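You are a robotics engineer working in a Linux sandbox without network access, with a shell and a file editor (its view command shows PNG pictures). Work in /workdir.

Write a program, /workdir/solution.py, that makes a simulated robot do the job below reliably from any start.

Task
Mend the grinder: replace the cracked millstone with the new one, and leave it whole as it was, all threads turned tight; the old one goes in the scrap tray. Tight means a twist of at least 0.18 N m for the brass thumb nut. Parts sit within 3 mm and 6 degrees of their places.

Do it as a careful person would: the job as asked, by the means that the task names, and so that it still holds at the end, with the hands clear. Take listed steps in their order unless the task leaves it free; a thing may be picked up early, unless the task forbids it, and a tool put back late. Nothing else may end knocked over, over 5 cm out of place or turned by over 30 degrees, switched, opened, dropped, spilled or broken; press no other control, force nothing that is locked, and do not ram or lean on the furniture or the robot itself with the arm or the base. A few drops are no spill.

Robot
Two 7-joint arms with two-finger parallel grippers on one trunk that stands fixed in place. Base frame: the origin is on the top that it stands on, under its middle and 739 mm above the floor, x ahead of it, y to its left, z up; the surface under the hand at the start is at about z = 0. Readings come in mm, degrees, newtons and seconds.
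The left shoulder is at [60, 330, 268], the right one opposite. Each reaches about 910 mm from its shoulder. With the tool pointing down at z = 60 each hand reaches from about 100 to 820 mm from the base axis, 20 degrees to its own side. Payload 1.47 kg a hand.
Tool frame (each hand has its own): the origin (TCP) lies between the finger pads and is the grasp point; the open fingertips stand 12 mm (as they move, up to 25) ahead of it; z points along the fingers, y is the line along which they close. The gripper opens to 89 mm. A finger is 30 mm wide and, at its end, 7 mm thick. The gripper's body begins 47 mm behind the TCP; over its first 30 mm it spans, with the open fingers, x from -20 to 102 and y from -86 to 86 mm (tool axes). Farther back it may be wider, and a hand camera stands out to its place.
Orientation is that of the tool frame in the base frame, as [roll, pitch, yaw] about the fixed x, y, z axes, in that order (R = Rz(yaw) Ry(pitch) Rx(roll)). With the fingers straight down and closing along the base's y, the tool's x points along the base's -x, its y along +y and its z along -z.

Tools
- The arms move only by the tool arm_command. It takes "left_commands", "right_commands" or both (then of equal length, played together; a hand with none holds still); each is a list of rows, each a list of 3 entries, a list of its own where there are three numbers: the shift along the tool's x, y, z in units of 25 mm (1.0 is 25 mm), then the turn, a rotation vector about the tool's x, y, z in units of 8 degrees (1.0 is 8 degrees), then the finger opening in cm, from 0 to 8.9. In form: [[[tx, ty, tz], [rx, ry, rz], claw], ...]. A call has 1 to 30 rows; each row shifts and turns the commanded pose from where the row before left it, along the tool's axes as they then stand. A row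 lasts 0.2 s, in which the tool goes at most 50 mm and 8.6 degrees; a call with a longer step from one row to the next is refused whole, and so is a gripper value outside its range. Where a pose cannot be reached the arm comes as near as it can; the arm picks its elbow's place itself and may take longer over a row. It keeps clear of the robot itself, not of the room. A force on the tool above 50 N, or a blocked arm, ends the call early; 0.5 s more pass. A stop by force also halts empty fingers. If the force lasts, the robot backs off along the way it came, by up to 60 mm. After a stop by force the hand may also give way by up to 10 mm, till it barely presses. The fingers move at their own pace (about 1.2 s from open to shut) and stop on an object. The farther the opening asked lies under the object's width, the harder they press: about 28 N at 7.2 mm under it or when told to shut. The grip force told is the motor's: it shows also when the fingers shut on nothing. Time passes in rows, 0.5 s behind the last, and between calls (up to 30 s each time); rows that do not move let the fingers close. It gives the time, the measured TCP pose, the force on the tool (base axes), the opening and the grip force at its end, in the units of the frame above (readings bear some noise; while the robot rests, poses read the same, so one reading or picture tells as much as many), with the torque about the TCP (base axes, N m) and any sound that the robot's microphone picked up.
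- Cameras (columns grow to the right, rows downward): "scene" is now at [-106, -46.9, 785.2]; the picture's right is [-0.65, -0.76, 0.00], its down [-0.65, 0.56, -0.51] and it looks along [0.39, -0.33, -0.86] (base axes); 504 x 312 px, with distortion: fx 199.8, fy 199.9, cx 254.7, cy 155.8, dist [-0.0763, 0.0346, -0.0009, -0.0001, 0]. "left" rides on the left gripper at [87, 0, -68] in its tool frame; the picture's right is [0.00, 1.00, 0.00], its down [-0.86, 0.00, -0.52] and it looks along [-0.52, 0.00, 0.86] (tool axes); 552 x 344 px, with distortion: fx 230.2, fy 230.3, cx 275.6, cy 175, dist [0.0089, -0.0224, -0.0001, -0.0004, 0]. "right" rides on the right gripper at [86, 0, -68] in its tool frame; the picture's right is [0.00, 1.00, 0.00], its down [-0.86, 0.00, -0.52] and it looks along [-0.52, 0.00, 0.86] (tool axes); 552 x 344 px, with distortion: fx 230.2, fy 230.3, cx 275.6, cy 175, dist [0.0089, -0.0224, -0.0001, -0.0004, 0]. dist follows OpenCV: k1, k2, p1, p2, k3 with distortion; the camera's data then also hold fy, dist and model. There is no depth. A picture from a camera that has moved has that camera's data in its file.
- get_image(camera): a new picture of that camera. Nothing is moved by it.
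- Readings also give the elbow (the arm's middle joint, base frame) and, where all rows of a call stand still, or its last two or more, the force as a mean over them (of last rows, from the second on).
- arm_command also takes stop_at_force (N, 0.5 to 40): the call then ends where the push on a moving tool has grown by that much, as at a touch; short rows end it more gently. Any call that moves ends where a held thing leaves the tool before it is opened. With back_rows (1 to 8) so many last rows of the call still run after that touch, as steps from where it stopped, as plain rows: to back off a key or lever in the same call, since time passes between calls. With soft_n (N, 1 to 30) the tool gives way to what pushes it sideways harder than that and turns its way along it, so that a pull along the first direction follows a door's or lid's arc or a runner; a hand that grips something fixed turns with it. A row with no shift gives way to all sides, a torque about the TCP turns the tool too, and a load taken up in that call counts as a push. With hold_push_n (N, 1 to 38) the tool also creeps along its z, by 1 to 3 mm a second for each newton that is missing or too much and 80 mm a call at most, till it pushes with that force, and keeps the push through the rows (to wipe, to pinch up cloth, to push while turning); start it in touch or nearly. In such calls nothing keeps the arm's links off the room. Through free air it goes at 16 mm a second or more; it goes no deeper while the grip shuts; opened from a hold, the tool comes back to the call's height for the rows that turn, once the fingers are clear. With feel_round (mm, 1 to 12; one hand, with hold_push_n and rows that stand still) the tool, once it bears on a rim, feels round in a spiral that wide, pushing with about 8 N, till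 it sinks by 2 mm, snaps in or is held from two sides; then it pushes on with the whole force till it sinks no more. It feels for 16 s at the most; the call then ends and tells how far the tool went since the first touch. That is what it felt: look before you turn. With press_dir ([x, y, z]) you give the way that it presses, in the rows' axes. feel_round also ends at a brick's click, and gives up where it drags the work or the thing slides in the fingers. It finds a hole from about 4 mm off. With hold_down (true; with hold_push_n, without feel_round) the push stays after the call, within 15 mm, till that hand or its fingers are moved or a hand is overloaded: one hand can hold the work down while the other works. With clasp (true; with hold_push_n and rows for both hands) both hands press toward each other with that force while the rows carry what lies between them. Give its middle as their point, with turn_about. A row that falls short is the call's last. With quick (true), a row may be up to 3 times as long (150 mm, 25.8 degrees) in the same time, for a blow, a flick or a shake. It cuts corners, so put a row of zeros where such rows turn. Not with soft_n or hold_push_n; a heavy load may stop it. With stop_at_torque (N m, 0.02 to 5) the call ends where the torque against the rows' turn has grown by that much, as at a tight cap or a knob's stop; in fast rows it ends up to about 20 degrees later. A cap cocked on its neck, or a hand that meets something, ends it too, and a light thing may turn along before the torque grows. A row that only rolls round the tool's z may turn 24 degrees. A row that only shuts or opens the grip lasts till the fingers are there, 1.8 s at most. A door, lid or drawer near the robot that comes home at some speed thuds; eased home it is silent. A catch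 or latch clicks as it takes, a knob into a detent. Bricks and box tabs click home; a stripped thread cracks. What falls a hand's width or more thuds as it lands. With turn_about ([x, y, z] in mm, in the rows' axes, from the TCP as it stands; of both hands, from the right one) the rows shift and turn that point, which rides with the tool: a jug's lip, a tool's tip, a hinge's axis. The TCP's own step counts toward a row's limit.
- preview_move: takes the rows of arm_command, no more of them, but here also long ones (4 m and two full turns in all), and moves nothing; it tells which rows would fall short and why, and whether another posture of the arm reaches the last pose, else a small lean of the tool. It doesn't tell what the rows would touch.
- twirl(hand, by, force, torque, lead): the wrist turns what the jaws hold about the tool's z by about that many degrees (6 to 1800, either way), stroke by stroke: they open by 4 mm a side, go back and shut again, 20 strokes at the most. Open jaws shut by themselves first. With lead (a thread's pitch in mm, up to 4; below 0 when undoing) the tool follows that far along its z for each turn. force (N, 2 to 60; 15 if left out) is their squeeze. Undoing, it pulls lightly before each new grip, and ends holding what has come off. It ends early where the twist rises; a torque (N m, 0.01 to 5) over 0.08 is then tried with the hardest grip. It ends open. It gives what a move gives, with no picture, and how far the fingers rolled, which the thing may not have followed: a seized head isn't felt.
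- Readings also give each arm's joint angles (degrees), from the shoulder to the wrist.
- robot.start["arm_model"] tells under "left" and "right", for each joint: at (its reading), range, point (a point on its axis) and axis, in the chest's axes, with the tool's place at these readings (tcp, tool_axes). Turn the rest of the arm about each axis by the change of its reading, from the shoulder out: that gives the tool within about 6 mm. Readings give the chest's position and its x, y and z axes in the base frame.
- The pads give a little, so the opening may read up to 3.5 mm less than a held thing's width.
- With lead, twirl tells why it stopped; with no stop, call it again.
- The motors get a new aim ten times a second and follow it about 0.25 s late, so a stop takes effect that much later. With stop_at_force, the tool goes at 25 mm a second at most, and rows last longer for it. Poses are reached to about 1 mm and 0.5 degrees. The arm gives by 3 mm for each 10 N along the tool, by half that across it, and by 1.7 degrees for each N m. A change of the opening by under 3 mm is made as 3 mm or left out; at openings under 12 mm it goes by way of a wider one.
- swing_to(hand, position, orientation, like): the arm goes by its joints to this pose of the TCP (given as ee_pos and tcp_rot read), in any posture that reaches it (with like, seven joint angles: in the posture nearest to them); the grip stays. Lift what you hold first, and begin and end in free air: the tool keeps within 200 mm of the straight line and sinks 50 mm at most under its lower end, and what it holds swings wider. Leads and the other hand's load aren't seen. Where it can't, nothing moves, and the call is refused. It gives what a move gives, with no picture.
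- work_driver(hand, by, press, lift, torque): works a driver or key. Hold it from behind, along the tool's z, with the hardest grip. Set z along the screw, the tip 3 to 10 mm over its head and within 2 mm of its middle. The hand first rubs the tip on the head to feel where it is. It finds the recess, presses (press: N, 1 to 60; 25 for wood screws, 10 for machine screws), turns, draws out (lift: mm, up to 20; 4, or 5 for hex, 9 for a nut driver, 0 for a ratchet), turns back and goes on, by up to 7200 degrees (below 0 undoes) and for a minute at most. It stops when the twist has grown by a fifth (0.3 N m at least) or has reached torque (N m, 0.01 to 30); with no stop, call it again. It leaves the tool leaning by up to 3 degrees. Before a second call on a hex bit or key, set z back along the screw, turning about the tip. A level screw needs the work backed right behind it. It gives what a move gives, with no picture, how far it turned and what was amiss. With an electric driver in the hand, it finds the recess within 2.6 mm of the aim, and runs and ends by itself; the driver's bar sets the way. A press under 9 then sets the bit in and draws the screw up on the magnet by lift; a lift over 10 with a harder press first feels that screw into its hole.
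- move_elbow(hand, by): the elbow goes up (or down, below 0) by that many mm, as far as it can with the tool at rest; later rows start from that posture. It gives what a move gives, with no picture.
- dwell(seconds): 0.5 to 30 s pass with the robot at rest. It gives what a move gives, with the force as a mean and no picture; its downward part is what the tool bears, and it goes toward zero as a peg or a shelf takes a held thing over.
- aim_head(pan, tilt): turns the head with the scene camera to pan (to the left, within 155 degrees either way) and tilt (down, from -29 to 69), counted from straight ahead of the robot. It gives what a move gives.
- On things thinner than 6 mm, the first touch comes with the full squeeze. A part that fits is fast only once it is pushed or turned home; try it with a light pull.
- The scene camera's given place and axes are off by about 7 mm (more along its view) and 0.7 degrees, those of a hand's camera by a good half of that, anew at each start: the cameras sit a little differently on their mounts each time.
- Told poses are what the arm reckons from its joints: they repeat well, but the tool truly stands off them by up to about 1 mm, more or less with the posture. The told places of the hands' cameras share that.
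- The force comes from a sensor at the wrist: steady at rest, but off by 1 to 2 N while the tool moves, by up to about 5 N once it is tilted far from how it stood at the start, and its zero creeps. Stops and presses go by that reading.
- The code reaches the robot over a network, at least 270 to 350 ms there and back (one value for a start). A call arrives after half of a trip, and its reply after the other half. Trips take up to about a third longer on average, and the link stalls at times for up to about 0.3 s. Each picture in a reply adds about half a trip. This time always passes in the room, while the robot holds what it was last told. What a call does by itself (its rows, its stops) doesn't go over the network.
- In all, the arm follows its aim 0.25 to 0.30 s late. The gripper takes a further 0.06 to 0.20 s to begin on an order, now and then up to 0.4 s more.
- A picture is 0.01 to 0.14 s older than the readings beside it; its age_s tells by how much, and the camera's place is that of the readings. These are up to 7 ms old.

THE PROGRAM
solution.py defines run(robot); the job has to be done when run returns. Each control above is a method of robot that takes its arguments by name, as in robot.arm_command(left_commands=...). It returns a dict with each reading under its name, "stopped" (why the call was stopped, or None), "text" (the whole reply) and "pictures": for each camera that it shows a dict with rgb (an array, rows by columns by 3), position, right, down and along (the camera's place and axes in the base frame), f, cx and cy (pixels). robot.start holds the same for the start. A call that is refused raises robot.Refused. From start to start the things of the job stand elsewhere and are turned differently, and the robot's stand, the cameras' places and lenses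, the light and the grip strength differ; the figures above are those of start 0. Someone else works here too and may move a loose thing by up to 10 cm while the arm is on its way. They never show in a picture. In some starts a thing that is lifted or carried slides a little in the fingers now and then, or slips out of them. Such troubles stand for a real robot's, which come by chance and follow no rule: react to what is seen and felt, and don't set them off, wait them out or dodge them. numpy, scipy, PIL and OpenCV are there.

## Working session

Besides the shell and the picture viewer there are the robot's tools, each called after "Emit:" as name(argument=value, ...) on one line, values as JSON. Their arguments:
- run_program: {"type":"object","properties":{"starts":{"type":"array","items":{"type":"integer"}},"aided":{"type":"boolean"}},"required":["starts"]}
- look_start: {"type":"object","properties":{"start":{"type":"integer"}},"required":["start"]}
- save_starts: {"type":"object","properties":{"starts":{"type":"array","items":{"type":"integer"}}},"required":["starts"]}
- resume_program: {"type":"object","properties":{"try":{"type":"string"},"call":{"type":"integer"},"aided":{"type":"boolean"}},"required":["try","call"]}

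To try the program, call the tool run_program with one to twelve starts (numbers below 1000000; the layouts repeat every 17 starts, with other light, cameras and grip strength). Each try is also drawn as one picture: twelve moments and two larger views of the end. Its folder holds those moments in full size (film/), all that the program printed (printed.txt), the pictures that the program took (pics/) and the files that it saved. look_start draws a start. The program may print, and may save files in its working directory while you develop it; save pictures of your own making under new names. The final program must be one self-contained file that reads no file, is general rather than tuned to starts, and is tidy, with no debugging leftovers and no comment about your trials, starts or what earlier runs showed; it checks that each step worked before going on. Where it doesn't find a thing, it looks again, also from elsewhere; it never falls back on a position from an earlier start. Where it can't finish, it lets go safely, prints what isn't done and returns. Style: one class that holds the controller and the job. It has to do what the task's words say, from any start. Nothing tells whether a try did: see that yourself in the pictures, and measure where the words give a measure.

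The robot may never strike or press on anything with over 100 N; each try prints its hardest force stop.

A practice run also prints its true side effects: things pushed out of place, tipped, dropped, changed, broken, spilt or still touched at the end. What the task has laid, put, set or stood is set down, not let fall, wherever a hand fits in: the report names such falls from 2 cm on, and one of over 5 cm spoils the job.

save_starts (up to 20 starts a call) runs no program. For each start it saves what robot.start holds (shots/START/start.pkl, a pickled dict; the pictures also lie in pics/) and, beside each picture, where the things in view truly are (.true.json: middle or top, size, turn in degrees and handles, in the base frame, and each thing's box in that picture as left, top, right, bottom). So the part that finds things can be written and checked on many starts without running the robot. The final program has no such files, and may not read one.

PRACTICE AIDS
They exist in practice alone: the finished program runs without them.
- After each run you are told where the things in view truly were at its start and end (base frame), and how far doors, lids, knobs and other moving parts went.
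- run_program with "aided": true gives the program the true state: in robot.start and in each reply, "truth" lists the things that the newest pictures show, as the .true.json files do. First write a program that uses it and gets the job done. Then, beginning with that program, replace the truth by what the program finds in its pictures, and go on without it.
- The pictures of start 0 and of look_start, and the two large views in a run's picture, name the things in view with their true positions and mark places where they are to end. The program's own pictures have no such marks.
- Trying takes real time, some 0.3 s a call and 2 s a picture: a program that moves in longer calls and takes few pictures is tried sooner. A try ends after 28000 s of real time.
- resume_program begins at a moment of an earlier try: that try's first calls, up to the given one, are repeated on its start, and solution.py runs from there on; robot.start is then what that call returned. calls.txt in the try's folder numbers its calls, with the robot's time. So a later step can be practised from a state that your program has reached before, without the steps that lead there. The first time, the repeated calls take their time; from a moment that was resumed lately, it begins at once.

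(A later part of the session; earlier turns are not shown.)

```bash
cd /workdir; sed -n 1,420p src/b_job.py
```

```text
class GrinderJob:
    """Controller and job. A stance is a tool pose as (x, y, z, yaw of the camera's side, lean toward that side).

    LookupError means that a step went amiss and can be tried again, RuntimeError that the job can't go on.
    """

    def __init__(self, robot):
        self.robot = robot
        self.state = dict(robot.start)
        self.arms = {hand: self.read_arm(hand) for hand in HANDS}
        self.claw = {hand: self.state[f"{hand}_opening"] for hand in HANDS}
        self.mounts = {camera: np.zeros(6) for camera in (*HANDS, "scene")}
        self.table_colour = {}
        self.rests = {}
        self.room = None
        self.stack = ["base", "cracked millstone", "runner stone", "cover", "hopper", "crank", "nut"]
        self.places = {}
        self.held = None
        self.worker = None
        self.station_yaw = None
        self.calibrated = set()
        self.parked = set()
        self.spoilt = []
        self.seen = {}

    # ------------------------------------------------------------------ readings and plain moves

    def read_arm(self, hand):
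        model = self.state["arm_model"][hand]
        chest, axes = np.array(self.state["chest position"]), np.array(self.state["chest axes"])
        directions = np.array(model["axis"]) @ axes
        return SimpleNamespace(
            at=np.array(model["at"]), limits=np.transpose(model["range"]) + [[4], [-4]],
            points=np.array(model["point"]) @ axes + chest, tcp=np.array(model["tcp"]) @ axes + chest,
            axes=directions / np.linalg.norm(directions, axis=1, keepdims=True),
            tool=Rotation.from_matrix((np.array(model["tool_axes"]) @ axes).T).as_matrix())

    def tool(self, hand):
        return (np.array(self.state[f"{hand}_ee_pos"]),
                Rotation.from_euler("xyz", self.state[f"{hand}_tcp_rot"], degrees=True).as_matrix())

    def stance(self, hand):
        position, axes = self.tool(hand)
        return np.r_[position, heading(axes[:, 1]) + 90, np.degrees(np.arctan2(-axes[2, 0], -axes[2, 2]))]

    def joints(self, hand):
        return np.array(self.state[f"{hand}_joint angles"])

    def opening(self, hand):
        return self.state[f"{hand}_opening"]

    def call(self, control, **arguments):
        """Use a control and keep its readings. Gives why it stopped, if it did."""
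        reply = getattr(self.robot, control)(**arguments)
        self.state.update(reply)
        stop = reply["stopped"]
        if self.held and ("left the tool" in (stop or "") or self.opening(self.held.hand) < GRIPS[self.held.name][0] - 7):
            name, self.held = self.held.name, None
            raise LookupError(f"the {name} slipped out of the fingers")
        return stop

    def rows(self, hand, rows, **options):
        """Play rows of (shift, turn) in the tool's axes."""
        commands = [[(np.array(shift) / 25).tolist(), (np.array(twist) / 8).tolist(), min(self.claw[hand], 89) / 10]
                    for shift, twist in rows]
        return self.call("arm_command", **{f"{hand}_commands": commands}, **options)

    def follow(self, hand, stances, **options):
        """Pass through the stances, a row for each."""
        for first in range(0, len(stances), 30):
            position, axes = self.tool(hand)
            rows = []
            for stance in stances[first:first + 30]:
                aim = attitudes(stance)
                rows.append(((stance[:3] - position) @ axes, Rotation.from_matrix(axes.T @ aim).as_rotvec(degrees=True)))
                position, axes = stance[:3], aim
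            stop = self.rows(hand, rows, **options)
            if stop:
                return stop
            now = self.tool(hand)
            if np.linalg.norm(now[0] - position) > 5 or Rotation.from_matrix(now[1].T @ axes).magnitude() > 0.03:
                return "the arm fell short"
        return None

    def line(self, hand, stance, step=20.0, **options):
        """Go straight to the stance."""
        start = self.stance(hand)
        change = stance - start
        change[3] = wrap(change[3])
        count = int(max(np.linalg.norm(change[:3]) / step, np.hypot(*change[3:]) / 6)) + 1
        return self.follow(hand, start + change * np.arange(1, count + 1)[:, None] / count, **options)

    def rise(self, hand, z, step=15.0):
        stance = self.stance(hand)
        if z > stance[2] + 1 and self.line(hand, np.r_[stance[:2], z, stance[3:]], step):
            raise LookupError("the hand was stopped on its way up")

    def sink(self, hand, stance, ledges, force=2.0):
        """Go down to the stance till a touch; slowly where the TCP is near one of the ledges' heights."""
        heights = [self.stance(hand)[2]]
        while heights[-1] > stance[2]:
            below = [ledge + 2.5 for ledge in ledges if ledge - 2 < heights[-1]]
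            heights.append(max(min(heights[-1] - 0.6, max(below + [heights[-1] - 5])), stance[2]))
        return self.follow(hand, np.array([np.r_[stance[:2], z, stance[3:]] for z in heights[1:]]), stop_at_force=force)

    def set_claw(self, hand, opening):
        self.claw[hand] = opening
        self.rows(hand, [((0, 0, 0), (0, 0, 0))])

    def roll(self, hand, angle, **options):
        """Turn the tool about its own axis; above zero is clockwise for a tool that points down."""
        count = int(abs(angle) / 20) + 1
        return self.rows(hand, [((0, 0, 0), (0, 0, angle / count))] * count, **options)

    def swing(self, hand, stance, joints):
        orientation = Rotation.from_matrix(attitudes(stance)).as_euler("xyz", degrees=True)
        try:
            return self.call("swing_to", hand=hand, position=stance[:3].tolist(), orientation=orientation.tolist(),
                             like=joints.tolist())
        except self.robot.Refused as refusal:
            return str(refusal)

    # ------------------------------------------------------------------ the room and ways through it

    def map_room(self, views):
        """Find the table, the wall behind it and what stands on it: space is free where the table shows behind it."""
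        cells = GRID_ORIGIN + GRID_STEP * np.moveaxis(np.indices(GRID_SIZE), 0, -1)
        free = np.zeros(GRID_SIZE, bool)
        for view in views:
            table = cv2.morphologyEx((view.tints["table"] > 0.5).astype(np.uint8), cv2.MORPH_OPEN, np.ones((4, 4)))
            for name, pose in self.places.items():
                shape = stacked(self.stack) if name == "base" else SHAPES[name]
                points = outline(shape, (view.position - pose[0]) @ pose[1], 8.0)[0] @ pose[1].T + pose[0]
                if ((points - view.position) @ view.axes[2]).min() > 50:
                    hull = cv2.convexHull(project(view, points).astype(np.int32))
                    cv2.fillConvexPoly(table, hull, 1)
                    cv2.polylines(table, [hull], True, 1, 9)
            free |= sample(table, project(view, cells)) > 0
        labels, _ = ndimage.label(ndimage.binary_opening(free[..., 0], np.ones((3, 3))))
        near = labels[np.linalg.norm(cells[:, :, 0, :2], axis=-1) < 450]
        if not near.any():
            raise RuntimeError("the table isn't in sight")
        top = labels == np.bincount(near[near > 0]).argmax()
        middle, size, angle = cv2.minAreaRect(cells[:, :, 0, :2][top].astype(np.float32))
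        across = bearing(angle + 90 * (size[0] > size[1]))
        edge = np.r_[middle, 0] + np.linspace(-0.45, 0.45, 40)[:, None] * max(size) * np.cross(UP, across)
        shade = [np.nanmedian([sample(view.tints["bright"], project(view, edge + side * across * (min(size) / 2 + 20)), np.nan)
                               for view in views]) for side in (1, -1)]
        if shade[1] < shade[0]:
            across = -across
        inside = np.all([np.abs((cells[:, :, 0, :2] - middle) @ bearing(angle + 90 * k)[:2]) < size[k] / 2 - 25
                         for k in (0, 1)], 0)
        for arm in self.arms.values():
            inside &= np.linalg.norm(cells[:, :, 0, :2] - arm.points[0, :2], axis=-1) > 125
        filled = np.logical_and.accumulate(~free, -1) & inside[..., None]
        self.room = SimpleNamespace(
            wall=(across, across[:2] @ middle + min(size) / 2), table=top, cells=cells[:, :, 0],
            margin=ndimage.distance_transform_edt(top) * GRID_STEP,
            gaps=ndimage.distance_transform_edt(~filled) * GRID_STEP - GRID_STEP / 2)

    def cell(self, points):
        index = np.clip(np.round((points - GRID_ORIGIN) / GRID_STEP).astype(int), 0, np.array(GRID_SIZE) - 1)
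        return tuple(np.moveaxis(index, -1, 0))

    def gaps(self, hand, points, skip):
        """The distance of the points from all that the hand's arm must keep clear of, save the things in skip."""
        normal, distance = self.room.wall
        ceiling = GRID_ORIGIN[2] + GRID_STEP * GRID_SIZE[2]
        gaps = [distance - points @ normal,
                np.hypot(self.room.gaps[self.cell(points)], np.maximum(points[..., 2] - ceiling, 0))]
        for name, pose in self.places.items():
            if name not in skip:
                gaps.append(gap_to(SHAPES[name], pose, points))
        if "base" not in skip:
            gaps += [gap_to(stacked(self.stack), self.places["base"], points),
                     gap_to(GRINDER_BULK, self.places["base"], points)]
        other = HANDS[hand == HANDS[0]]
        gaps.append(gap_to(ARM_FOOT, upright(self.arms[other].points[0] * [1, 1, 0]), points))
        centres, radii = arm_balls(self.arms[other], self.joints(other))
        position, axes = self.tool(other)
        balls = hand_balls(self.opening(other))[-9:]
        head = np.array(self.robot.start["pictures"]["scene"]["position"])
        for centre, radius in [*zip(centres, radii), *zip(balls[:, :3] @ axes.T + position, balls[:, 3] + 30),
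                               *((head * t, 45) for t in np.linspace(0.1, 1, 14))]:
            gaps.append(np.linalg.norm(points - centre, axis=-1) - radius)
        return np.min(gaps, 0)

    def hand_clearance(self, hand, stances, opening, skip=(), load=None):
        """The room left around the hand at each stance, and around the load: points in the tool's axes."""
        balls = hand_balls(opening)
        if load is not None:
            balls = np.vstack([balls, np.c_[load, np.zeros(len(load))]])
        centres = balls[:, :3] @ np.swapaxes(attitudes(stances), -1, -2) + stances[..., None, :3]
        shoulder = self.arms[hand].points[1]
        gaps = np.min([self.gaps(hand, centres, skip), gap_to(ARM_FOOT, upright(shoulder * [1, 1, 0]), centres),
                       np.linalg.norm(centres - shoulder, axis=-1) - 75], 0)
        return (gaps - balls[:, 3]).min(-1)

    def arm_clearance(self, hand, joints):
        centres, radii = arm_balls(self.arms[hand], joints)
        return (self.gaps(hand, centres[..., 2:, :], ()) - radii[2:]).min(-1) - 10

    def polar(self, hand, stances):
        """Stances as (distance, azimuth, z, yaw from the azimuth, lean) about the arm's foot."""
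        x, y = np.moveaxis(stances[..., :2] - self.arms[hand].points[0, :2], -1, 0)
        azimuth = np.degrees(np.arctan2(y, x))
        return np.stack([np.hypot(x, y), azimuth, stances[..., 2], wrap(stances[..., 3] - azimuth), stances[..., 4]], -1)

    def from_polar(self, hand, polar):
        distance, azimuth, z, yaw, lean = np.moveaxis(polar, -1, 0)
        x, y = self.arms[hand].points[0, :2]
        return np.stack([x + distance * np.cos(np.radians(azimuth)), y + distance * np.sin(np.radians(azimuth)),
                         z, yaw + azimuth, lean], -1)

    def natural_postures(self, hand, paths):
        """The joint angles along each short path of stances, coming from the arm reaching straight out at it."""
        arm = self.arms[hand]
        seed = np.tile([0.0, -20, 0, 120, 0, 80, 0], (len(paths), 1))
        tcp = arm_frames(arm, seed[:1])[0][0]
        goal = self.polar(hand, paths[:, 0])
        start = goal * [0, 1, 0, 0, 0] + [np.linalg.norm((tcp - arm.points[0])[:2]), 0, tcp[2], 0, 0]
        seed[:, 0] = wrap(goal[:, 1] - heading(tcp - arm.points[0])) * np.sign(arm.axes[0, 2])
        lead_in = start[:, None] + (goal - start)[:, None] * np.linspace(0, 1, 10)[:, None]
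        joints, reached = postures(arm, seed, np.concatenate([self.from_polar(hand, lead_in), paths], 1))
        return joints[:, 10:], reached[:, 10:]

    def rate(self, hand, paths, opening, skip=()):
        """The least room that hand and arm have along each short path of stances; far below zero if out of reach."""
        joints, reached = self.natural_postures(hand, paths)
        room = np.minimum(self.hand_clearance(hand, paths, opening, skip), self.arm_clearance(hand, joints))
        ease = np.minimum((joints - self.arms[hand].limits[0]).min(-1), (self.arms[hand].limits[1] - joints).min(-1))
        strain = np.maximum(50 - joints[..., 3], 0) + np.maximum(25 - np.abs(joints[..., 5]), 0)
        return np.where(reached, np.minimum(np.minimum(room, 4 * ease + 5), 40) - 2 * strain, -1000).min(-1)

    def travel(self, hand, goal):
        """Go to the stance on an arc about the arm's foot, as low as the things in between allow."""
        for other in HANDS:
            if other != hand and np.linalg.norm(self.stance(other)[:3] - self.rests[other][:3]) > 20:
                self.cross(other, self.rests[other])
        self.cross(hand, goal)
        natural = self.natural_postures(hand, goal[None, None])[0][0, 0]
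        if np.abs(natural - self.joints(hand))[2] > 12 and goal[2] > SPINDLE_TOP + 30:
            self.swing(hand, goal, natural)

    def cross(self, hand, goal):
        start, end = self.polar(hand, self.stance(hand)), self.polar(hand, goal)
        step, angle = (25.0, 5.5) if self.held else (40.0, 6.5)
        change = end - start
        length = np.linalg.norm([change[0], np.radians(change[1]) * max(start[0], end[0]), 2 * change[2]])
        count = int(max(length / step, np.hypot(change[1] + change[3], change[4]) / angle)) + 2
        t = np.linspace(0, 1, count)[:, None]
        arc = start + change * t
        arc[:, 2] = start[2] + change[2] * (t ** 3 if change[2] < 0 else 1 - (1 - t) ** 3)[:, 0]
        load = None
        if self.held:
            origin, axes = self.held.pose
            load = outline(SHAPES[self.held.name], np.array([0, 0, -500.0]), 15.0)[0] @ axes.T + origin
        best = (-np.inf, None)
        for floor in (0, 150, 200, 250, 290, 330, 370, 420):
            if 0 < floor < arc[:, 2].min():
                continue
            level = np.c_[arc[:, :2], np.maximum(arc[:, 2], floor), arc[:, 3:]]
            legs = [np.linspace(a, b, int(abs(a[2] - b[2]) / step) + 2) for a, b in ((start, level[0]), (level[-1], end))]
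            path = self.from_polar(hand, np.vstack([legs[0], level[1:-1], legs[1]]))
            joints, reached = postures(self.arms[hand], self.joints(hand), path[None])
            room = np.minimum(self.hand_clearance(hand, path, self.claw[hand] or self.opening(hand), load=load),
                              self.arm_clearance(hand, joints[0]))
            least = room.min() - min(room[0], room[-1], 25) if reached.all() else -np.inf
            if least > best[0] and room.min() > min(room[0] - 1, room[-1] - 1, 4):
                best = (least, path)
            if best[0] > -4:
                break
        if best[1] is None:
            raise LookupError(f"the {hand} hand finds no free way")
        path = best[1][np.r_[False, np.abs(np.diff(best[1], axis=0)).max(1) > 1e-6]]
        stop = self.follow(hand, path) if len(path) else None
        if stop:
            raise LookupError(f"the {hand} hand was stopped on its way: {stop}")

    # ------------------------------------------------------------------ looking

    def look(self, camera):
        picture = self.robot.get_image(camera=camera)["pictures"][camera]
        rgb = picture["rgb"].astype(np.float32)
        if camera not in self.table_colour:
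            colours = colour(rgb)
            reddish = (colours[..., 0] > 0.25) & (np.abs(colours[..., 1] - 0.2) < 0.27)
            if reddish.mean() < 0.02:
                raise RuntimeError(f"the {camera} camera doesn't show the table")
            self.table_colour[camera] = np.median(colours[reddish], 0)
        return SimpleNamespace(
            rgb=rgb, edges=edge_field(rgb), tints=tint_maps(rgb, self.table_colour[camera]), mount=self.mounts[camera],
            position=np.array(picture["position"], float),
            axes=np.array([picture["right"], picture["down"], picture["along"]], float),
            f=picture["f"], fy=picture.get("fy", picture["f"]), cx=picture["cx"], cy=picture["cy"],
            dist=picture.get("dist", [0] * 5), tool=self.tool(camera) if camera in HANDS else None,
            opening=self.opening(camera) if camera in HANDS else None,
            load=(SHAPES[self.held.name], self.load_pose()) if self.held else None)

    def shape(self, name):
        return stacked(self.stack) if name == "base" else SHAPES[name]

    def spot(self, name, views):
        """The likeliest poses of a thing anywhere on the table, each with its score, the best first."""
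        cells = self.room.cells[ndimage.binary_dilation(self.room.table, iterations=8)] * [1, 1, 0]
        origins = (cells[:, None] + [(0, 0, 0), (5, 5, 0), (0, 5, 0), (5, 0, 0)]).reshape(-1, 3)
        for other, pose in self.places.items():
            if other != name and other != "tray":
                origins = origins[np.linalg.norm((origins - pose[0])[:, :2], axis=1) > (75 if other == "base" else 30)]
        period = PERIODS.get(name, 15)
        yaws = np.arange(0, period, 15)
        scores = np.array([[likeness(view, name, origins, turn(yaw * UP)) for view in views] for yaw in yaws])
        total = (scores.max(1) + scores.sum(1) / len(views)) / 2
        found = []
        for _ in range(4):
            k, i = np.unravel_index(total.argmax(), total.shape)
            view = views[scores[k, :, i].argmax()]
            spins = 4 if name == "base" else 1
            tries = [match([view], self.shape(name), upright(origins[i], yaws[k] + 90 * spin), 14, 10 * (name in PERIODS))
                     for spin in range(spins)]
            pose, score = max(tries, key=lambda result: result[1])
            found.append((pose, score * total[k, i]))
            total[:, np.linalg.norm(origins - origins[i], axis=1) < 45] = 0
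        return sorted(found, key=lambda result: -result[1])

    def survey(self, names):
        """Look the table over, from other sides too if need be, till the named things are found."""
        views, missing = [], list(names)
        pan, tilt = self.state["head pan, tilt"]
        for aside in (0, 35, -35):
            for hand in HANDS:
                try:
                    if self.room:
                        self.cross(hand, self.from_polar(hand, self.polar(hand, self.rests[hand]) + [0, aside, 0, 0, 0]))
                except LookupError:
                    continue
            if aside:
                self.call("aim_head", pan=float(np.clip(pan + aside, -150, 150)), tilt=float(np.clip(tilt, 45, 68)))
            views += [self.look(camera) for camera in (*HANDS, "scene")]
            if not self.room:
                self.map_room(views)
            for name in list(missing):
                pose, score = self.spot(name, views)[0]
                if score > FOUND[name == "base"]:
                    self.places[name] = pose
                    missing.remove(name)
            if not missing:
                return views
        raise RuntimeError(f"not found: {', '.join(missing)}")

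    def calibrate(self, hand):
        """Find the camera's true place on the hand, by rolling the wrist over the grinder."""
        mount, shape = self.mounts[hand], stacked(self.stack)
        stance = self.from_polar(hand, self.polar(hand, np.r_[self.places["base"][0][:2], 295, 0, 0]) * [1, 1, 1, 0, 0])
        self.claw[hand] = 89
        self.travel(hand, stance)
        views, tries = [self.look(hand)], []
        for mount[2] in (-10, -5, 0, 5, 10):
            tries.append((*match(views, shape, self.places["base"], 32, 0), mount[2]))
        pose, _, mount[2] = max(tries, key=lambda result: result[1])
        steps = lattice(None, None, None, None, None, (180, 2))
        pose = shifted(pose, steps[edge_scores(views, shape, pose, steps).argmax()] * ("crank" in self.stack))
        pose, _, mount[:] = fit(views, shape, pose, (4, 4, 0, 0, 0, 3), mount_slack=(0, 0, 6, 0, 0, 0))
        stance[:3] = np.r_[pose[0][:2], 280]
        self.line(hand, stance)
        joints, views = self.joints(hand), []
        sense = np.sign(arm_frames(self.arms[hand], joints[None])[3][0, 6, 2])
        for angle in (0, 14, 45, 88, -88, None):
            if angle is None:
                self.swing(hand, stance, joints)
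                self.travel(hand, np.r_[stance[:2], 290, self.station_yaw if hand == self.worker else stance[3],
                                        LEAN * (hand == self.worker)])
            elif angle:
                self.swing(hand, stance + [0, 0, 0, angle, 0], joints + sense * angle * np.eye(7)[6])
            views.append(self.look(hand))
            for _ in range(2):
                pose, support, mount[:] = fit(views, shape, upright(pose[0] * [1, 1, 0], heading(pose[1][:, 0])),
                                              (4, 4, 0.5, 0, 0, 3), mount_slack=(4, 4, 5, 0.3, 0.3, 0.3))
        if support < 0.45:
            mount[:] = 0
            raise LookupError("the grinder isn't where it seemed to be")
        self.places["base"] = pose
        self.calibrated.add(hand)

    def locate(self, name, view, reach=9):
        """Measure where a thing on the table stands, near where it should be."""
        origin, axes = self.places[name]
        shape = SHAPES[name]
        pose, score = match([view], shape, (origin * [1, 1, 0], axes), reach, 10 * (name in PERIODS))
        pose, support, _ = fit([view], shape, pose, (3, 3, 1, 0, 0, 3 * (name in PERIODS)))
        if score < 0.45 or support < 0.4 or likeness(view, name, *pose) < 0.2:
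            raise LookupError(f"the {name} isn't where it was")
        self.places[name] = pose
        return pose

    def locate_base(self, view, slack):
        """Measure where the grinder stands, since it gives way to a push."""
        pose, score = match([view], stacked(self.stack), self.places["base"], 6, 0)
        if np.linalg.norm(pose[0] - self.places["base"][0]) < 2.5:
            pose = self.places["base"]
        else:
            slack = 2.0
        pose, support, _ = fit([view], stacked(self.stack, ["base"]), pose, (slack, slack, slack / 4, 0, 0, slack))
        if score < 0.4:
            raise LookupError("the grinder isn't where it was")
        self.places["base"] = pose

    def locate_mounted(self, name, view):
        """Measure how a part sits on the grinder."""
        shape, (origin, axes) = stacked(self.stack, [name]), self.places["base"]
        steps = lattice(None, None, (2, 1), None, (9, 1.5), (9, 1.5)) if name == "crank" else lattice((1, 1), (1, 1), (3, 1))
        pose = origin + SEATS[name] * UP, axes
        shape = stacked(self.stack, [name], -SEATS[name])
        scores = edge_scores([view], shape, pose, steps)
        slack = (0.4, 0.4, 1, 0, 6, 5) if name == "crank" else (1, 1, 2, 0, 0, 0)
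        pose, support, _ = fit([view], shape, pose, slack, steps[scores.argmax()])
        if scores.max() < 0.4 or support < 0.35:
            raise LookupError(f"the {name} isn't in its seat")
```

```bash
cd /workdir; sed -n 420,810p src/b_job.py
```

```text
            raise LookupError(f"the {name} isn't in its seat")
        return pose

    def load_pose(self):
        position, axes = self.tool(self.held.hand)
        return position + axes @ self.held.pose[0], axes @ self.held.pose[1]

    def locate_load(self, view):
        """Measure how the held part lies in the fingers: it can slide along the pads and pivot between them."""
        shape, pose = SHAPES[self.held.name], self.load_pose()
        slack, start = np.array([1.5, 0.5, 1.5, 0.3, 1.5, 0.5 * (self.held.name == "crank")]), None
        near, wide = lattice((2, 1), None, (2, 1), None, (2, 2)), lattice((10, 1), None, (12, 1), None, (16, 4))
        scores = [edge_scores([view], shape, pose, steps) for steps in (near, wide)]
        if scores[1].max() > scores[0].max() + 0.06:
            pose, slack = shifted(pose, wide[scores[1].argmax()]), slack * [2, 1, 2, 1, 3, 1]
        else:
            start = near[scores[0].argmax()]
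        (origin, axes), support, _ = fit([view], shape, pose, slack, start)
        if support < 0.3:
            raise LookupError(f"the {self.held.name} doesn't lie well in the fingers")
        position, tool = self.tool(self.held.hand)
        self.held.pose = (origin - position) @ tool, tool.T @ axes

    # ------------------------------------------------------------------ choosing grips and places

    @staticmethod
    def grip_stances(name, origins, yaws, lean, height=None):
        """The stances that grip a part standing level at the origins; the crank points away from the camera."""
        width, usual, _ = GRIPS[name]
        rise = (usual if height is None else height) + fingertip(width) * np.cos(np.radians(lean)) + 15 * np.sin(np.radians(lean))
        origins, yaws = np.broadcast_arrays(np.atleast_2d(origins), np.reshape(yaws, (-1, 1)))
        back = CRANK_GRIP * (name == "crank") * np.array([bearing(yaw) for yaw in yaws[:, 0]])
        return np.c_[origins - back + rise * UP, yaws[:, 0], np.full(len(yaws), lean)]

    @staticmethod
    def wide(name):
        return min(GRIPS[name][0] + 22, 89)

    def choose_station(self):
        """Pick the arm that does the work, and the side from which it reaches in under the spindle's top."""
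        origin, axes = self.places["base"]
        best = (-np.inf, None, None)
        for hand in HANDS:
            azimuth = heading(origin - self.arms[hand].points[0])
            distance = np.linalg.norm((origin - self.arms[hand].points[0])[:2])
            tops = [self.grip_stances("nut", origin + SEATS["nut"] * UP, azimuth + np.array([0, -90, 90]), 0),
                    self.grip_stances("crank", origin + SEATS["crank"] * UP, heading(-axes[:, 0]), 0)]
            top = self.rate(hand, np.vstack(tops)[:, None] + np.outer([55, 0], np.eye(5)[2]), 50, ["base"]).min()
            offs = np.arange(-150, 151, 15)
            low = self.grip_stances("new millstone", origin + SEATS["new millstone"] * UP, azimuth + offs, LEAN)
            room = np.minimum(self.rate(hand, low[:, None] + np.outer([170, 85, 0], np.eye(5)[2]), 89, ["base"]), top)
            merit = np.minimum(room, 20) - 0.02 * np.abs(offs) - 0.02 * distance + 0.1 * room
            if merit.max() > best[0] and room[merit.argmax()] > 0:
                best = (merit.max(), hand, azimuth + offs[merit.argmax()])
        if best[1] is None:
            raise RuntimeError("neither arm has room to work on the grinder")
        _, self.worker, self.station_yaw = best

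    def choose_grip(self, name, pose, hand, lean, skip, yaws=None):
        """The roomiest stance that grips the part at the pose, and the room it has."""
        if yaws is None:
            yaws = [heading(-pose[1][:, 0])] if name == "crank" else heading(pose[1][:, 0]) + np.arange(0, 360, 10)
        low = lean == 0 and "stone" in name
        stances = self.grip_stances(name, pose[0], yaws, lean, 3 if low else None)
        room = self.rate(hand, stances[:, None] + np.outer([HOVER, 0], np.eye(5)[2]), self.wide(name), skip)
        off = np.abs(self.polar(hand, stances)[:, 3])
        room[off > 172] = -1000
        merit = np.minimum(room, 20) + 0.1 * room - 0.02 * off + 4 * (np.arange(len(room)) == 0) * (name in self.parked)
        return stances[merit.argmax()], room[merit.argmax()]

    def choose_spot(self, name, needs):
        """A free place near the grinder for the part, as a pose. needs lists the (hand, lean) that must reach it."""
        hand, lean = needs[0]
        cells = self.room.cells[::3, ::3][self.room.margin[::3, ::3] > 75] * [1, 1, 0]
        distance = np.linalg.norm(cells - self.arms[hand].points[0] * [1, 1, 0], axis=1)
        cells = cells[(distance > 240) & (distance < 640)]
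        radius = 75 if name == "crank" else GRIPS[name][0] / 2
        free = self.gaps(hand, cells + 10 * UP, [name]) - radius
        cost = 0.06 * np.linalg.norm(cells - self.places["base"][0], axis=1) - 0.3 * np.minimum(free, 80)
        for other in ("new millstone", "tray"):
            if other in self.places and other != name:
                cost += 0.3 * np.maximum(190 - np.linalg.norm(cells - self.places[other][0], axis=1), 0)
        for spoilt in self.spoilt:
            free[np.linalg.norm(cells - spoilt, axis=1) < 80] = 0
        keep = np.argsort(np.where(free > 30, cost, np.inf))[:min(90, (free > 30).sum())]
        offs = np.arange(-150, 151, 30)
        origins, cost = np.repeat(cells[keep], len(offs), 0), np.repeat(cost[keep], len(offs))
        azimuths = self.polar(hand, np.c_[origins, 0 * origins[:, :2]])[:, 1]
        offs = np.tile(offs, len(keep))
        stances = self.grip_stances(name, origins, azimuths + offs, lean)
        room = self.rate(hand, stances[:, None] + np.outer([HOVER, 0], np.eye(5)[2]), self.wide(name), [name])
        for k in np.argsort(np.where(room > 12, cost + 0.04 * np.abs(offs) - 0.7 * room, np.inf))[:min(60, (room > 12).sum())]:
            pose = upright(origins[k], stances[k, 3] + 180 * (name == "crank"))
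            if all(self.choose_grip(name, pose, *need, [name])[1] > 12 for need in needs[1:]):
                return pose
        raise RuntimeError(f"there is no free place for the {name}")

    def load_stance(self, origin, yaw):
        """The stance with this yaw in which the held part stands level at the origin."""
        offset, axes = self.held.pose
        stance = np.r_[origin, yaw, np.degrees(np.arctan2(-axes[0, 2], -axes[2, 2]))]
        stance[:3] -= attitudes(stance) @ offset
        return stance

    # ------------------------------------------------------------------ taking and setting down

    def close_on(self, name, hand, origin):
        """Shut the fingers on the part that stands at the origin."""
        self.set_claw(hand, 0)
        if abs(self.opening(hand) - GRIPS[name][0]) > 5:
            self.set_claw(hand, self.wide(name))
            raise LookupError(f"the fingers didn't get the {name}")
        position, axes = self.tool(hand)
        offset = (origin - position) @ axes * [1, 0, 1]
        self.held = SimpleNamespace(name=name, hand=hand, pose=(offset, axes.T @ turn(
            (self.stance(hand)[3] + 180 * (name == "crank")) * UP)))

    def let_go(self):
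        name, hand, self.held = self.held.name, self.held.hand, None
        self.set_claw(hand, min(GRIPS[name][0] + 14, 89))

    def pick(self, name, hand, lean):
        """Take a part from the table."""
        self.claw[hand] = self.wide(name)
        for _ in range(4):
            aim = self.places[name]
            stance, room = self.choose_grip(name, aim, hand, lean, [name])
            if room < 2:
                raise LookupError(f"the {hand} hand has no room at the {name}")
            self.travel(hand, stance + lifted(HOVER))
            pose = self.locate(name, self.look(hand), 9 if name in self.parked else 24)
            if np.linalg.norm((pose[0] - aim[0])[:2]) < 6:
                break
        yaw = heading(-pose[1][:, 0]) if name == "crank" else stance[3]
        stance = self.choose_grip(name, upright(pose[0] * [1, 1, 0], yaw + 180 * (name == "crank")), hand, lean, [name], [yaw])[0]
        self.line(hand, stance + lifted(HOVER - 15))
        if self.sink(hand, stance, (), 4):
            raise LookupError(f"the hand touched something on its way down to the {name}")
        self.close_on(name, hand, pose[0] * [1, 1, 0])
        del self.places[name]
        self.rise(hand, stance[2] + HOVER)

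    def set_down(self, pose, skip=()):
        """Stand the held part at the pose, by touch."""
        name, hand = self.held.name, self.held.hand
        yaw = heading(pose[1][:, 0]) + 180 * (name == "crank")
        self.travel(hand, self.load_stance(pose[0] + HOVER * UP, yaw))
        view = self.look(hand)
        self.locate_load(view)
        if "tray" in skip:
            before = self.places["tray"][0]
            shift = (self.locate("tray", view, 24)[0] - before) * [1, 1, 0]
            pose = pose[0] + shift, pose[1]
        elif sample(view.tints["table"], project(view, ring(GRIPS[name][0] / 2 + 8, 0, 16) + pose[0])).mean() < 0.6:
            self.spoilt.append(pose[0])
            raise LookupError(f"the place chosen for the {name} isn't free")
        stance = self.load_stance(pose[0], yaw)
        self.line(hand, stance + lifted(40))
        touched = self.sink(hand, stance - lifted(6), [stance[2] + 1, stance[2] - 3])
        if not touched or self.stance(hand)[2] > stance[2] + 5:
            self.spoilt.append(pose[0])
            raise LookupError(f"the {name} didn't meet the table where it should")
        origin, axes = self.load_pose()
        self.let_go()
        self.places[name] = upright(origin * [1, 1, 0] + pose[0] * UP, heading(axes[:, 0]))
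        self.parked.add(name)
        self.rise(hand, stance[2] + HOVER)
        self.locate(name, self.look(hand))

    def park(self, needs=None):
        name, hand = self.held.name, self.held.hand
        lean = LEAN if self.load_stance(np.zeros(3), 0)[4] > LEAN / 2 else 0
        self.set_down(self.choose_spot(name, [(hand, lean)] + (needs or [])))

    # ------------------------------------------------------------------ work on the grinder

    def over_grinder(self, name):
        """The stance that grips the part in its seat, and the one from which the hand goes down to it."""
        origin, axes = self.places["base"]
        yaw = {"nut": heading(origin - self.arms[self.worker].points[0]),
               "crank": heading(-axes[:, 0])}.get(name, self.station_yaw)
        stance = self.grip_stances(name, origin + SEATS[name] * UP, yaw, GRIPS[name][2])[0]
        return stance, stance + lifted(max(OVER_SPINDLE - SEATS[name], 50))

    def approach(self, name):
        """Bring the open fingers to just above a part on the grinder, and measure how it sits."""
        hand = self.worker
        self.claw[hand] = self.wide(name)
        stance, hover = self.over_grinder(name)
        self.travel(hand, hover)
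        view = self.look(hand)
        self.locate_base(view, 0.5)
        if hover[2] > stance[2] + 60:
            if self.sink(hand, self.over_grinder(name)[0] + lifted(45), (), 4):
                raise LookupError(f"the hand touched something on its way down to the {name}")
            view = self.look(hand)
            self.locate_base(view, 1.5)
        return self.locate_mounted(name, view)

    def take_off(self, name):
        """Lift a part off the spindle."""
        hand = self.worker
        origin, axes = self.approach(name)
        level, hover = self.over_grinder(name)
        if name == "crank":
            level = stance = self.grip_stances(name, origin * [1, 1, 0] + SEATS[name] * UP, heading(-axes[:, 0]), 0)[0]
            sag = np.degrees(np.arcsin(-axes[2, 0]))
            hub = origin + 6 * axes[:, 2]
            stance = np.r_[hub + turn(sag * axes[:, 1]) @ (level[:3] - hub), level[3], -sag]
        else:
            level = stance = np.r_[origin[:2], level[2:]]
        self.line(hand, stance + lifted(25))
        if self.sink(hand, stance, (), 4):
            raise LookupError(f"the hand touched something on its way down to the {name}")
        if name == "nut":
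            self.unscrew(stance)
        else:
            self.close_on(name, hand, origin)
        if name == "crank":
            self.held.pose = (np.array([CRANK_GRIP, 0, level[2] - SEATS[name]]), turn([0, 180, 0]))
            self.line(hand, level, 1.5)
        self.stack.remove(name)
        self.withdraw(np.r_[level[:2], hover[2], level[3:]])

    def withdraw(self, hover):
        """Draw the held part up along the spindle, and see where that leaves the grinder."""
        hand = self.worker
        start = self.stance(hand)
        for z in sorted({min(start[2] + 50, hover[2]), hover[2]}):
            if self.line(hand, np.r_[start[:2], z, start[3:]], 5, stop_at_force=12):
                raise LookupError(f"the {self.held.name} sticks on the spindle")
            if z < start[2] + 51:
                self.locate_base(self.look(hand), 1.5)

    def unscrew(self, stance):
        """Undo the nut by half turns, till a light pull finds it free. Ends holding it."""
        hand, turns = self.worker, 0.0
        self.call("twirl", hand=hand, by=-40, force=40, lead=-1)
        while turns < 12:
            self.claw[hand] = GRIPS["nut"][0] + 12
            self.regrip(stance + [0, 0, turns, -90, 0])
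            self.close_on("nut", hand, stance[:3] - [0, 0, stance[2] - SEATS["nut"] - turns])
            self.roll(hand, -180)
            turns += 0.5
            if not self.pull_holds():
                return
            self.held = None
            self.set_claw(hand, GRIPS["nut"][0] + 12)
        raise LookupError("the nut doesn't come off")

    def regrip(self, stance):
        """Roll the open hand back to the stance."""
        hand = self.worker
        angle = self.polar(hand, self.stance(hand))[3] - self.polar(hand, stance)[3]
        if abs(angle) > 12:
            self.roll(hand, angle - 5 * np.sign(angle))
        self.line(hand, stance)

    def pull_holds(self):
        """Whether the thread keeps the gripped nut from following a light pull."""
        hand = self.worker
        return self.rows(hand, [((0, 0, -0.6), (0, 0, 0))] * 10, stop_at_force=4) is not None

    def screw_on(self):
        """With the nut resting on the stud: start the thread, run the nut down and tighten it."""
        hand = self.worker
        axis = self.stance(hand)
        self.roll(hand, 175, hold_push_n=3)
        if not self.pull_holds():
            raise LookupError("the nut's thread didn't take")
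        self.let_go()
        self.stack.append("nut")
        azimuth = heading(axis[:3] - self.arms[hand].points[0])
        for stroke in range(24):
            self.regrip(np.r_[axis[:2], max(axis[2] - 0.5 * (stroke + 1), self.over_grinder("nut")[0][2]), azimuth + 90, 0])
            self.set_claw(hand, 0)
            snug = self.roll(hand, 180, stop_at_torque=0.08)
            self.set_claw(hand, GRIPS["nut"][0] + 12)
            if snug:
                break
        self.regrip(np.r_[self.stance(hand)[:3], azimuth + 30, 0])
        self.call("twirl", hand=hand, by=180, force=40, torque=0.26, lead=1)
        self.claw[hand] = self.wide("nut")
        self.set_claw(hand, self.wide("nut"))
        self.rise(hand, self.over_grinder("nut")[1][2])
        view = self.look(hand)
        self.locate_base(view, 1.5)
        self.locate_mounted("nut", view)

    def put_on(self):
        """Let the held part down into its seat, feeling for the way where it catches."""
        name, hand = self.held.name, self.worker
        stance, hover = self.over_grinder(name)
        yaw = stance[3] + 88 * (name == "nut")
        floor = SPINDLE_TOP - 0.5 if name == "nut" else SEATS[name]
        for _ in range(3):
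            self.travel(hand, self.load_stance(self.places["base"][0] + (hover[2] - stance[2] + SEATS[name]) * UP, yaw))
            view = self.look(hand)
            self.locate_load(view)
            self.locate_base(view, 0.3 if GRIPS[name][2] else 1.0)
            centre = self.seen.get(name, self.places["base"][0]) * [1, 1, 0] + (self.places["base"][0][2] + floor) * UP
            if name == "crank":
                yaw = heading(-self.places["base"][1][:, 0])
            aim = self.load_stance(centre, yaw)
            ledges = [aim[2] + ledge - floor for ledge in (*LEDGES[name], floor)]
            z = aim[2] + SPINDLE_TOP + 6 - floor
            for x, y in SEARCH * (0.5 if name == "crank" else 0.9):
                place = aim + np.r_[x * bearing(yaw) + y * bearing(yaw + 90), 0, 0]
                self.line(hand, np.r_[place[:2], z, place[3:]], 5)
                touched = self.sink(hand, place - lifted(5), ledges)
                height = self.stance(hand)[2] - aim[2]
                if touched and height < 2.5:
                    return self.release_seated(hover)
                if not touched:
                    break
                z = aim[2] + height + 3
            self.line(hand, np.r_[self.stance(hand)[:2], aim[2] + OVER_SPINDLE - floor, aim[3:]], 5)
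        raise LookupError(f"the {name} doesn't go into its seat")

    def release_seated(self, hover):
        name, hand = self.held.name, self.worker
        if name == "nut":
            return self.screw_on()
        self.let_go()
        self.stack.append(name)
        self.rise(hand, self.stance(hand)[2] + 45)
        self.claw[hand] = self.wide(name)
        view = self.look(hand)
        self.locate_base(view, 1.5)
        pose = self.locate_mounted(name, view)
        if name == "cover":
            self.seen["hopper"] = pose[0]
        self.rise(hand, hover[2])

    # ------------------------------------------------------------------ the job

    def ferry_hand(self, name, pose, skip):
        """The hand that has most room to grip the part from above at the pose; the working one if it has enough."""
        rooms = {hand: self.choose_grip(name, pose, hand, 0, skip)[1] for hand in HANDS}
        hand = self.worker if rooms[self.worker] > 8 else max(rooms, key=rooms.get)
        if rooms[hand] < 0:
            raise RuntimeError(f"no hand has room for the {name}")
        if hand not in self.calibrated:
            self.calibrate(hand)
        return hand

    def fetch(self, name):
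        """Get a part from the table into the working hand, gripped as the grinder needs it."""
        lean = GRIPS[name][2]
        if self.choose_grip(name, self.places[name], self.worker, lean, [name])[1] < 8:
            self.pick(name, self.ferry_hand(name, self.places[name], [name]), 0)
            self.park([(self.worker, lean)])
        self.pick(name, self.worker, lean)

    def scrap(self, name):
        """Lay the held part in the tray; where this grip can't get in there, stand it aside and take it from above."""
        origin, axes = self.places["tray"]
        floor = origin * [1, 1, 0] + TRAY_FLOOR * UP, axes
        stance, room = self.choose_grip(name, floor, self.worker, LEAN, ["tray"])
        if room < 8:
            pose = self.held
            self.park([(hand, 0) for hand in HANDS if self.choose_grip(name, floor, hand, 0, ["tray"])[1] > 8][:1])
            hand = self.ferry_hand(name, floor, ["tray", name])
            self.pick(name, hand, 0)
            stance = self.choose_grip(name, floor, hand, 0, ["tray"])[0]
        self.set_down(upright(floor[0], stance[3]), ["tray"])

    def run(self):
        for hand in HANDS:
            polar = self.polar(hand, self.stance(hand))
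            self.rests[hand] = self.from_polar(hand, np.array([300, polar[1], 600, 0, -31]))
            self.line(hand, self.rests[hand], 40)
        self.map_room(self.survey(["base", "tray", "new millstone"]))
        self.choose_station()
        self.calibrate(self.worker)
        self.choose_station()
        parts = self.stack[:1:-1]
        for name in parts:
            self.take_off(name)
            self.park()
        self.take_off("cracked millstone")
        self.scrap("cracked millstone")
        for name in ["new millstone"] + parts[::-1]:
            self.fetch(name)
            self.put_on()
        self.cross(self.worker, self.rests[self.worker])


def run(robot):
    GrinderJob(robot).run()
```

```bash
cd /workdir; cat dev/t6.py; cat dev/fake.py; cat dev/data.py; cat dev/ov.py; cat dev/mont.py
```

```text
from fake import *
import time
ims=[]
for s in [int(a) for a in sys.argv[1:]] or range(17):
    j,V,T=job_for(s); t0=time.time(); vs=V['survey']; j.map_room(vs); out=[]
    for name,tn in (('base','grinder base'),('tray','tray'),('new millstone','new millstone')): j.places[name]=upright([*T[tn]['centre'][:2],0],T[tn]['yaw'])
    j.map_room(vs); j.choose_station(); h=j.worker
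    o=j.places['base'][0]; out=[h,round(wrap(j.station_yaw-heading(o-j.arms[h].points[0]))),'wall',round(heading(j.room.wall[0]))]; arrows=[]
    def cross(st,tag,hand=h):
        j.follow=lambda hand,path: put(j,hand,path[-1]) or out.append(f'{tag}:{path[:,2].max():.0f}'*(path[:,2].max()>max(path[0,2],path[-1,2])+15))
        try: j.cross(hand,st)
        except LookupError: out.append(tag+':NOWAY'); put(j,hand,st)
    for name in j.stack[:1:-1]:
        st,hov=j.over_grinder(name); j.claw[h]=j.wide(name); cross(hov,'to'+name[:3]); put(j,h,st); j.state[h+'_opening']=GRIPS[name][0]; j.set_claw=lambda h,o:None
        j.close_on(name,h,o+SEATS[name]*UP); j.claw[h]=0; j.stack.remove(name); put(j,h,hov)
        p=j.choose_spot(name,[(h,GRIPS[name][2])]); yaw=heading(p[1][:,0])+180*(name=='crank'); cross(j.load_stance(p[0]+HOVER*UP,yaw),'park'+name[:3])
        j.places[name]=p; j.held=None; arrows.append((p[0],yaw))
    j.stack.remove('cracked millstone'); n='cracked millstone'; tr=j.places['tray']; fl=tr[0]+4*UP,tr[1]
    out+=['tray',[round(j.choose_grip(n,fl,k,l,['tray'])[1]) for k,l in ((h,LEAN),('left',0),('right',0))]]; n='new millstone'
    out+=['new',[round(j.choose_grip(n,j.places[n],k,l,[n])[1]) for k,l in ((h,LEAN),('left',0),('right',0))]]
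    print(s,*[o for o in out if o!=''],round(time.time()-t0))
    im,P=draw(j,T)
    for p,y in arrows+[(o,j.station_yaw)]: cv2.line(im,P(*p[:2]),P(*(p+110*bearing(y))[:2]),(255,255,0),1)
    ims.append(im[40:-40,50:-30])
save(ims,4)
import sys; sys.path[:0]=['/workdir/dev']
exec(open('/workdir/src/a_head.py').read()+open('/workdir/src/b_job.py').read())
from data import *
class Fake:
    Refused=ValueError
    def __init__(s,start): s.start=start; s.next=None
    def get_image(s,camera): return s.next
def job_for(s):
    l,T=survey(s); r=Fake(l[0][2]); j=GrinderJob(r); V={}
    for t,c,rep in l[1:]:
        r.next=rep
        if c!='scene':
            p=rep['pictures'][c]; ax=np.array([p['right'],p['down'],p['along']]); R=Rotation.from_matrix(ax.T@np.array([[0,1,0],[-0.857,0,-0.5153],[-0.5153,0,0.857]])).as_matrix()
            j.state[c+'_ee_pos']=np.array(p['position'])-R@[86.5,0,-68]; j.state[c+'_tcp_rot']=Rotation.from_matrix(R).as_euler('xyz',degrees=True)
            if t=='survey': j.rests[c]=j.stance(c)
        V.setdefault(t,[]).append(j.look(c))
    for h in HANDS: rest(j,h)
    return j,V,T
def put(j,h,st):
    j.state[h+'_ee_pos']=st[:3]; j.state[h+'_tcp_rot']=Rotation.from_matrix(attitudes(st)).as_euler('xyz',degrees=True); j.state[h+'_joint angles']=j.natural_postures(h,st[None,None])[0][0,0]
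def rest(j,h): put(j,h,j.rests[h])
def draw(j,T=None):
    H=(j.room.gaps<0).sum(-1)*10
    im=np.zeros(H.shape+(3,),np.uint8); im[j.room.table]=(60,80,140); im[H>0]=np.stack([H*0+100,H*.9,H*.9],-1)[H>0]
    im=cv2.resize(im[::-1,::-1],None,fx=2,fy=2,interpolation=0)
    P=lambda x,y:(int((1095-y)/5),int((1095-x)/5))
    n,d=j.room.wall; t=np.array([-n[1],n[0],0]); cv2.line(im,P(*(n*d+900*t)[:2]),P(*(n*d-900*t)[:2]),(0,0,255),1)
    for k,(o,A) in j.places.items():
        pts=outline(SHAPES[k],np.array([0,0,900.]),6)[0]@A.T+o
        for p in pts: cv2.circle(im,P(*p[:2]),0,(0,255,0))
    if T and 'grinder leaflet' in T:
        x=T['grinder leaflet']; b=cv2.boxPoints(((x['centre'][0],x['centre'][1]),tuple(x['size'][:2]),x['yaw'])); cv2.polylines(im,[np.array([P(*p) for p in b])],True,(255,255,255),1)
    for y in (330,-330): cv2.circle(im,P(60,y),10,(255,0,0),1)
    return im,P
def save(ims,cols):
    while len(ims)%cols: ims.append(ims[0]*0)
    cv2.imwrite('/workdir/view/b.png',np.vstack([np.hstack(ims[i:i+cols]) for i in range(0,len(ims),cols)]))
import pickle,glob,numpy as np
def survey(s):
    l=pickle.load(open(f'/workdir/runs/{"013" if s<9 else "014"}_start{s}/log.pkl','rb'))
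    T={}
    for t,c,r in l:
        for x in r.get('truth',[]): T[x['name']]=x
    T['tray']=dict(centre=T['scrap']['top'],yaw=T['scrap']['yaw'])
    return l,T
import sys; sys.path[:0]=['dev','src']
from a_head import *
import pickle
CT=np.array([[0,1,0],[-0.857,0,-0.5153],[-0.5153,0,0.857]])
def mk(p,mount=None,opening=None):
    v=mk0(p,mount); v.edges=edge_field(v.rgb); v.tool=None; v.load=None; v.opening=opening
    if opening is not None:
        R=Rotation.from_matrix(v.axes.T@CT).as_matrix(); v.tool=(v.position-R@[86.5,0,-68],R)
    return v
def mk0(p,mount=None):
    return SimpleNamespace(rgb=p['rgb'].astype(np.float32),position=np.array(p['position'],float),axes=np.array([p['right'],p['down'],p['along']],float),f=p['f'],fy=p['fy'],cx=p['cx'],cy=p['cy'],dist=p['dist'],mount=np.zeros(6) if mount is None else mount)
def overlay(v,items,sc=4,size=(100,100),centre=None,gam=0.6,flip=True,sp=2.5,txt=''):
    allp=[]
    for shape,pose in items:
        P,_=in_sight(v,shape,pose,sp); allp.append(project(v,P@pose[1].T+pose[0]))
    q=np.vstack(allp); c=(allp[0].min(0)+allp[0].max(0))/2 if centre is None else centre
    M=np.array([[sc,0,sc*(size[0]-c[0])],[0,sc,sc*(size[1]-c[1])]],float)
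    if flip: M=np.array([[-sc,0,sc*(size[0]+c[0])],[0,-sc,sc*(size[1]+c[1])]],float)
    im=cv2.warpAffine((255*(v.rgb[...,::-1]/255.)**gam).astype(np.uint8),M,(int(2*sc*size[0]),int(2*sc*size[1])),flags=cv2.INTER_CUBIC)
    for u in q@M[:,:2].T+M[:,2]: cv2.circle(im,(int(round(u[0])),int(round(u[1]))),1,(255,255,0),-1)
    cv2.putText(im,txt,(4,14),0,0.5,(0,255,255),1)
    return im
def save(ims,cols):
    while len(ims)%cols: ims.append(ims[0]*0)
    cv2.imwrite('/workdir/view/b.png',np.vstack([np.hstack(ims[i:i+cols]) for i in range(0,len(ims),cols)]))
import sys,cv2,numpy as np
out=sys.argv[1]; cols=int(sys.argv[2]); sc=float(sys.argv[3]); fs=sys.argv[4:]
ims=[]
for f in fs:
    im=cv2.imread(f); o=np.zeros((344,552,3),np.uint8); im=im[:344,:552]; o[:im.shape[0],:im.shape[1]]=im
    o=cv2.resize(o,None,fx=sc,fy=sc,interpolation=cv2.INTER_CUBIC if sc>1 else cv2.INTER_AREA)
    cv2.putText(o,f.split('/')[-1][:-4],(4,14),0,0.45,(0,255,255),1); ims.append(o)
while len(ims)%cols: ims.append(np.zeros_like(ims[0]))
cv2.imwrite(out,np.vstack([np.hstack(ims[i:i+cols]) for i in range(0,len(ims),cols)]))
```

```bash
cd /workdir/dev; sed -i "s/\*(path\[:,2\].max()>max(path\[0,2\],path\[-1,2\])+15))/*int(path[:,2].max()>max(path[0,2],path[-1,2])+15))/" t6.py; (python t6.py 2>&1 | tail -40)
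```

```text
0 right 0 wall 45 parkcov:NOWAY torun:NOWAY tray [40, -1000, 38] new [21, 24, 13] 2
1 left 45 wall 0 tray [40, 40, -1000] new [36, 14, 40] 2
2 right 0 wall 45 parkcov:NOWAY torun:NOWAY tray [40, -1000, 36] new [30, -81, -1000] 2
3 right 0 wall 45 parkcov:330 torun:330 parkrun:330 tray [40, -1000, 7] new [39, 15, 32] 2
4 right 0 wall 45 parkcov:NOWAY torun:NOWAY parkrun:330 tray [39, -1000, 20] new [39, 36, 39] 3
5 right 0 wall 45 parkrun:330 tray [40, -1000, 38] new [-21, -22, -1000] 2
6 right 0 wall 0 tray [40, -1000, 11] new [9, -115, -1000] 2
7 right 0 wall 45 parkcov:NOWAY torun:NOWAY tray [40, -1000, 34] new [33, -114, -1000] 3
8 left 0 wall 135 parkcov:NOWAY torun:NOWAY tray [40, 40, -1000] new [40, 34, 40] 3
9 right 0 wall 45 parkrun:330 tray [40, -1000, 33] new [0, 10, 5] 2
10 right 0 wall 45 tray [40, -1000, 32] new [40, -9, -1000] 2
11 left 45 wall 1 tray [39, 40, 20] new [38, 28, 29] 2
12 left 45 wall 0 parkrun:NOWAY tray [40, -31, -1000] new [20, 7, 32] 3
13 left 45 wall 0 tray [40, 40, -1000] new [40, 37, 31] 3
14 right 0 wall 45 parkcov:NOWAY torun:NOWAY tray [40, -1000, 39] new [33, 36, 31] 3
15 right 0 wall 45 parkcov:NOWAY torun:NOWAY tray [40, -1000, 36] new [30, -90, -1000] 3
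16 left 45 wall 0 tray [39, 19, -1000] new [40, 19, 38] 3
```

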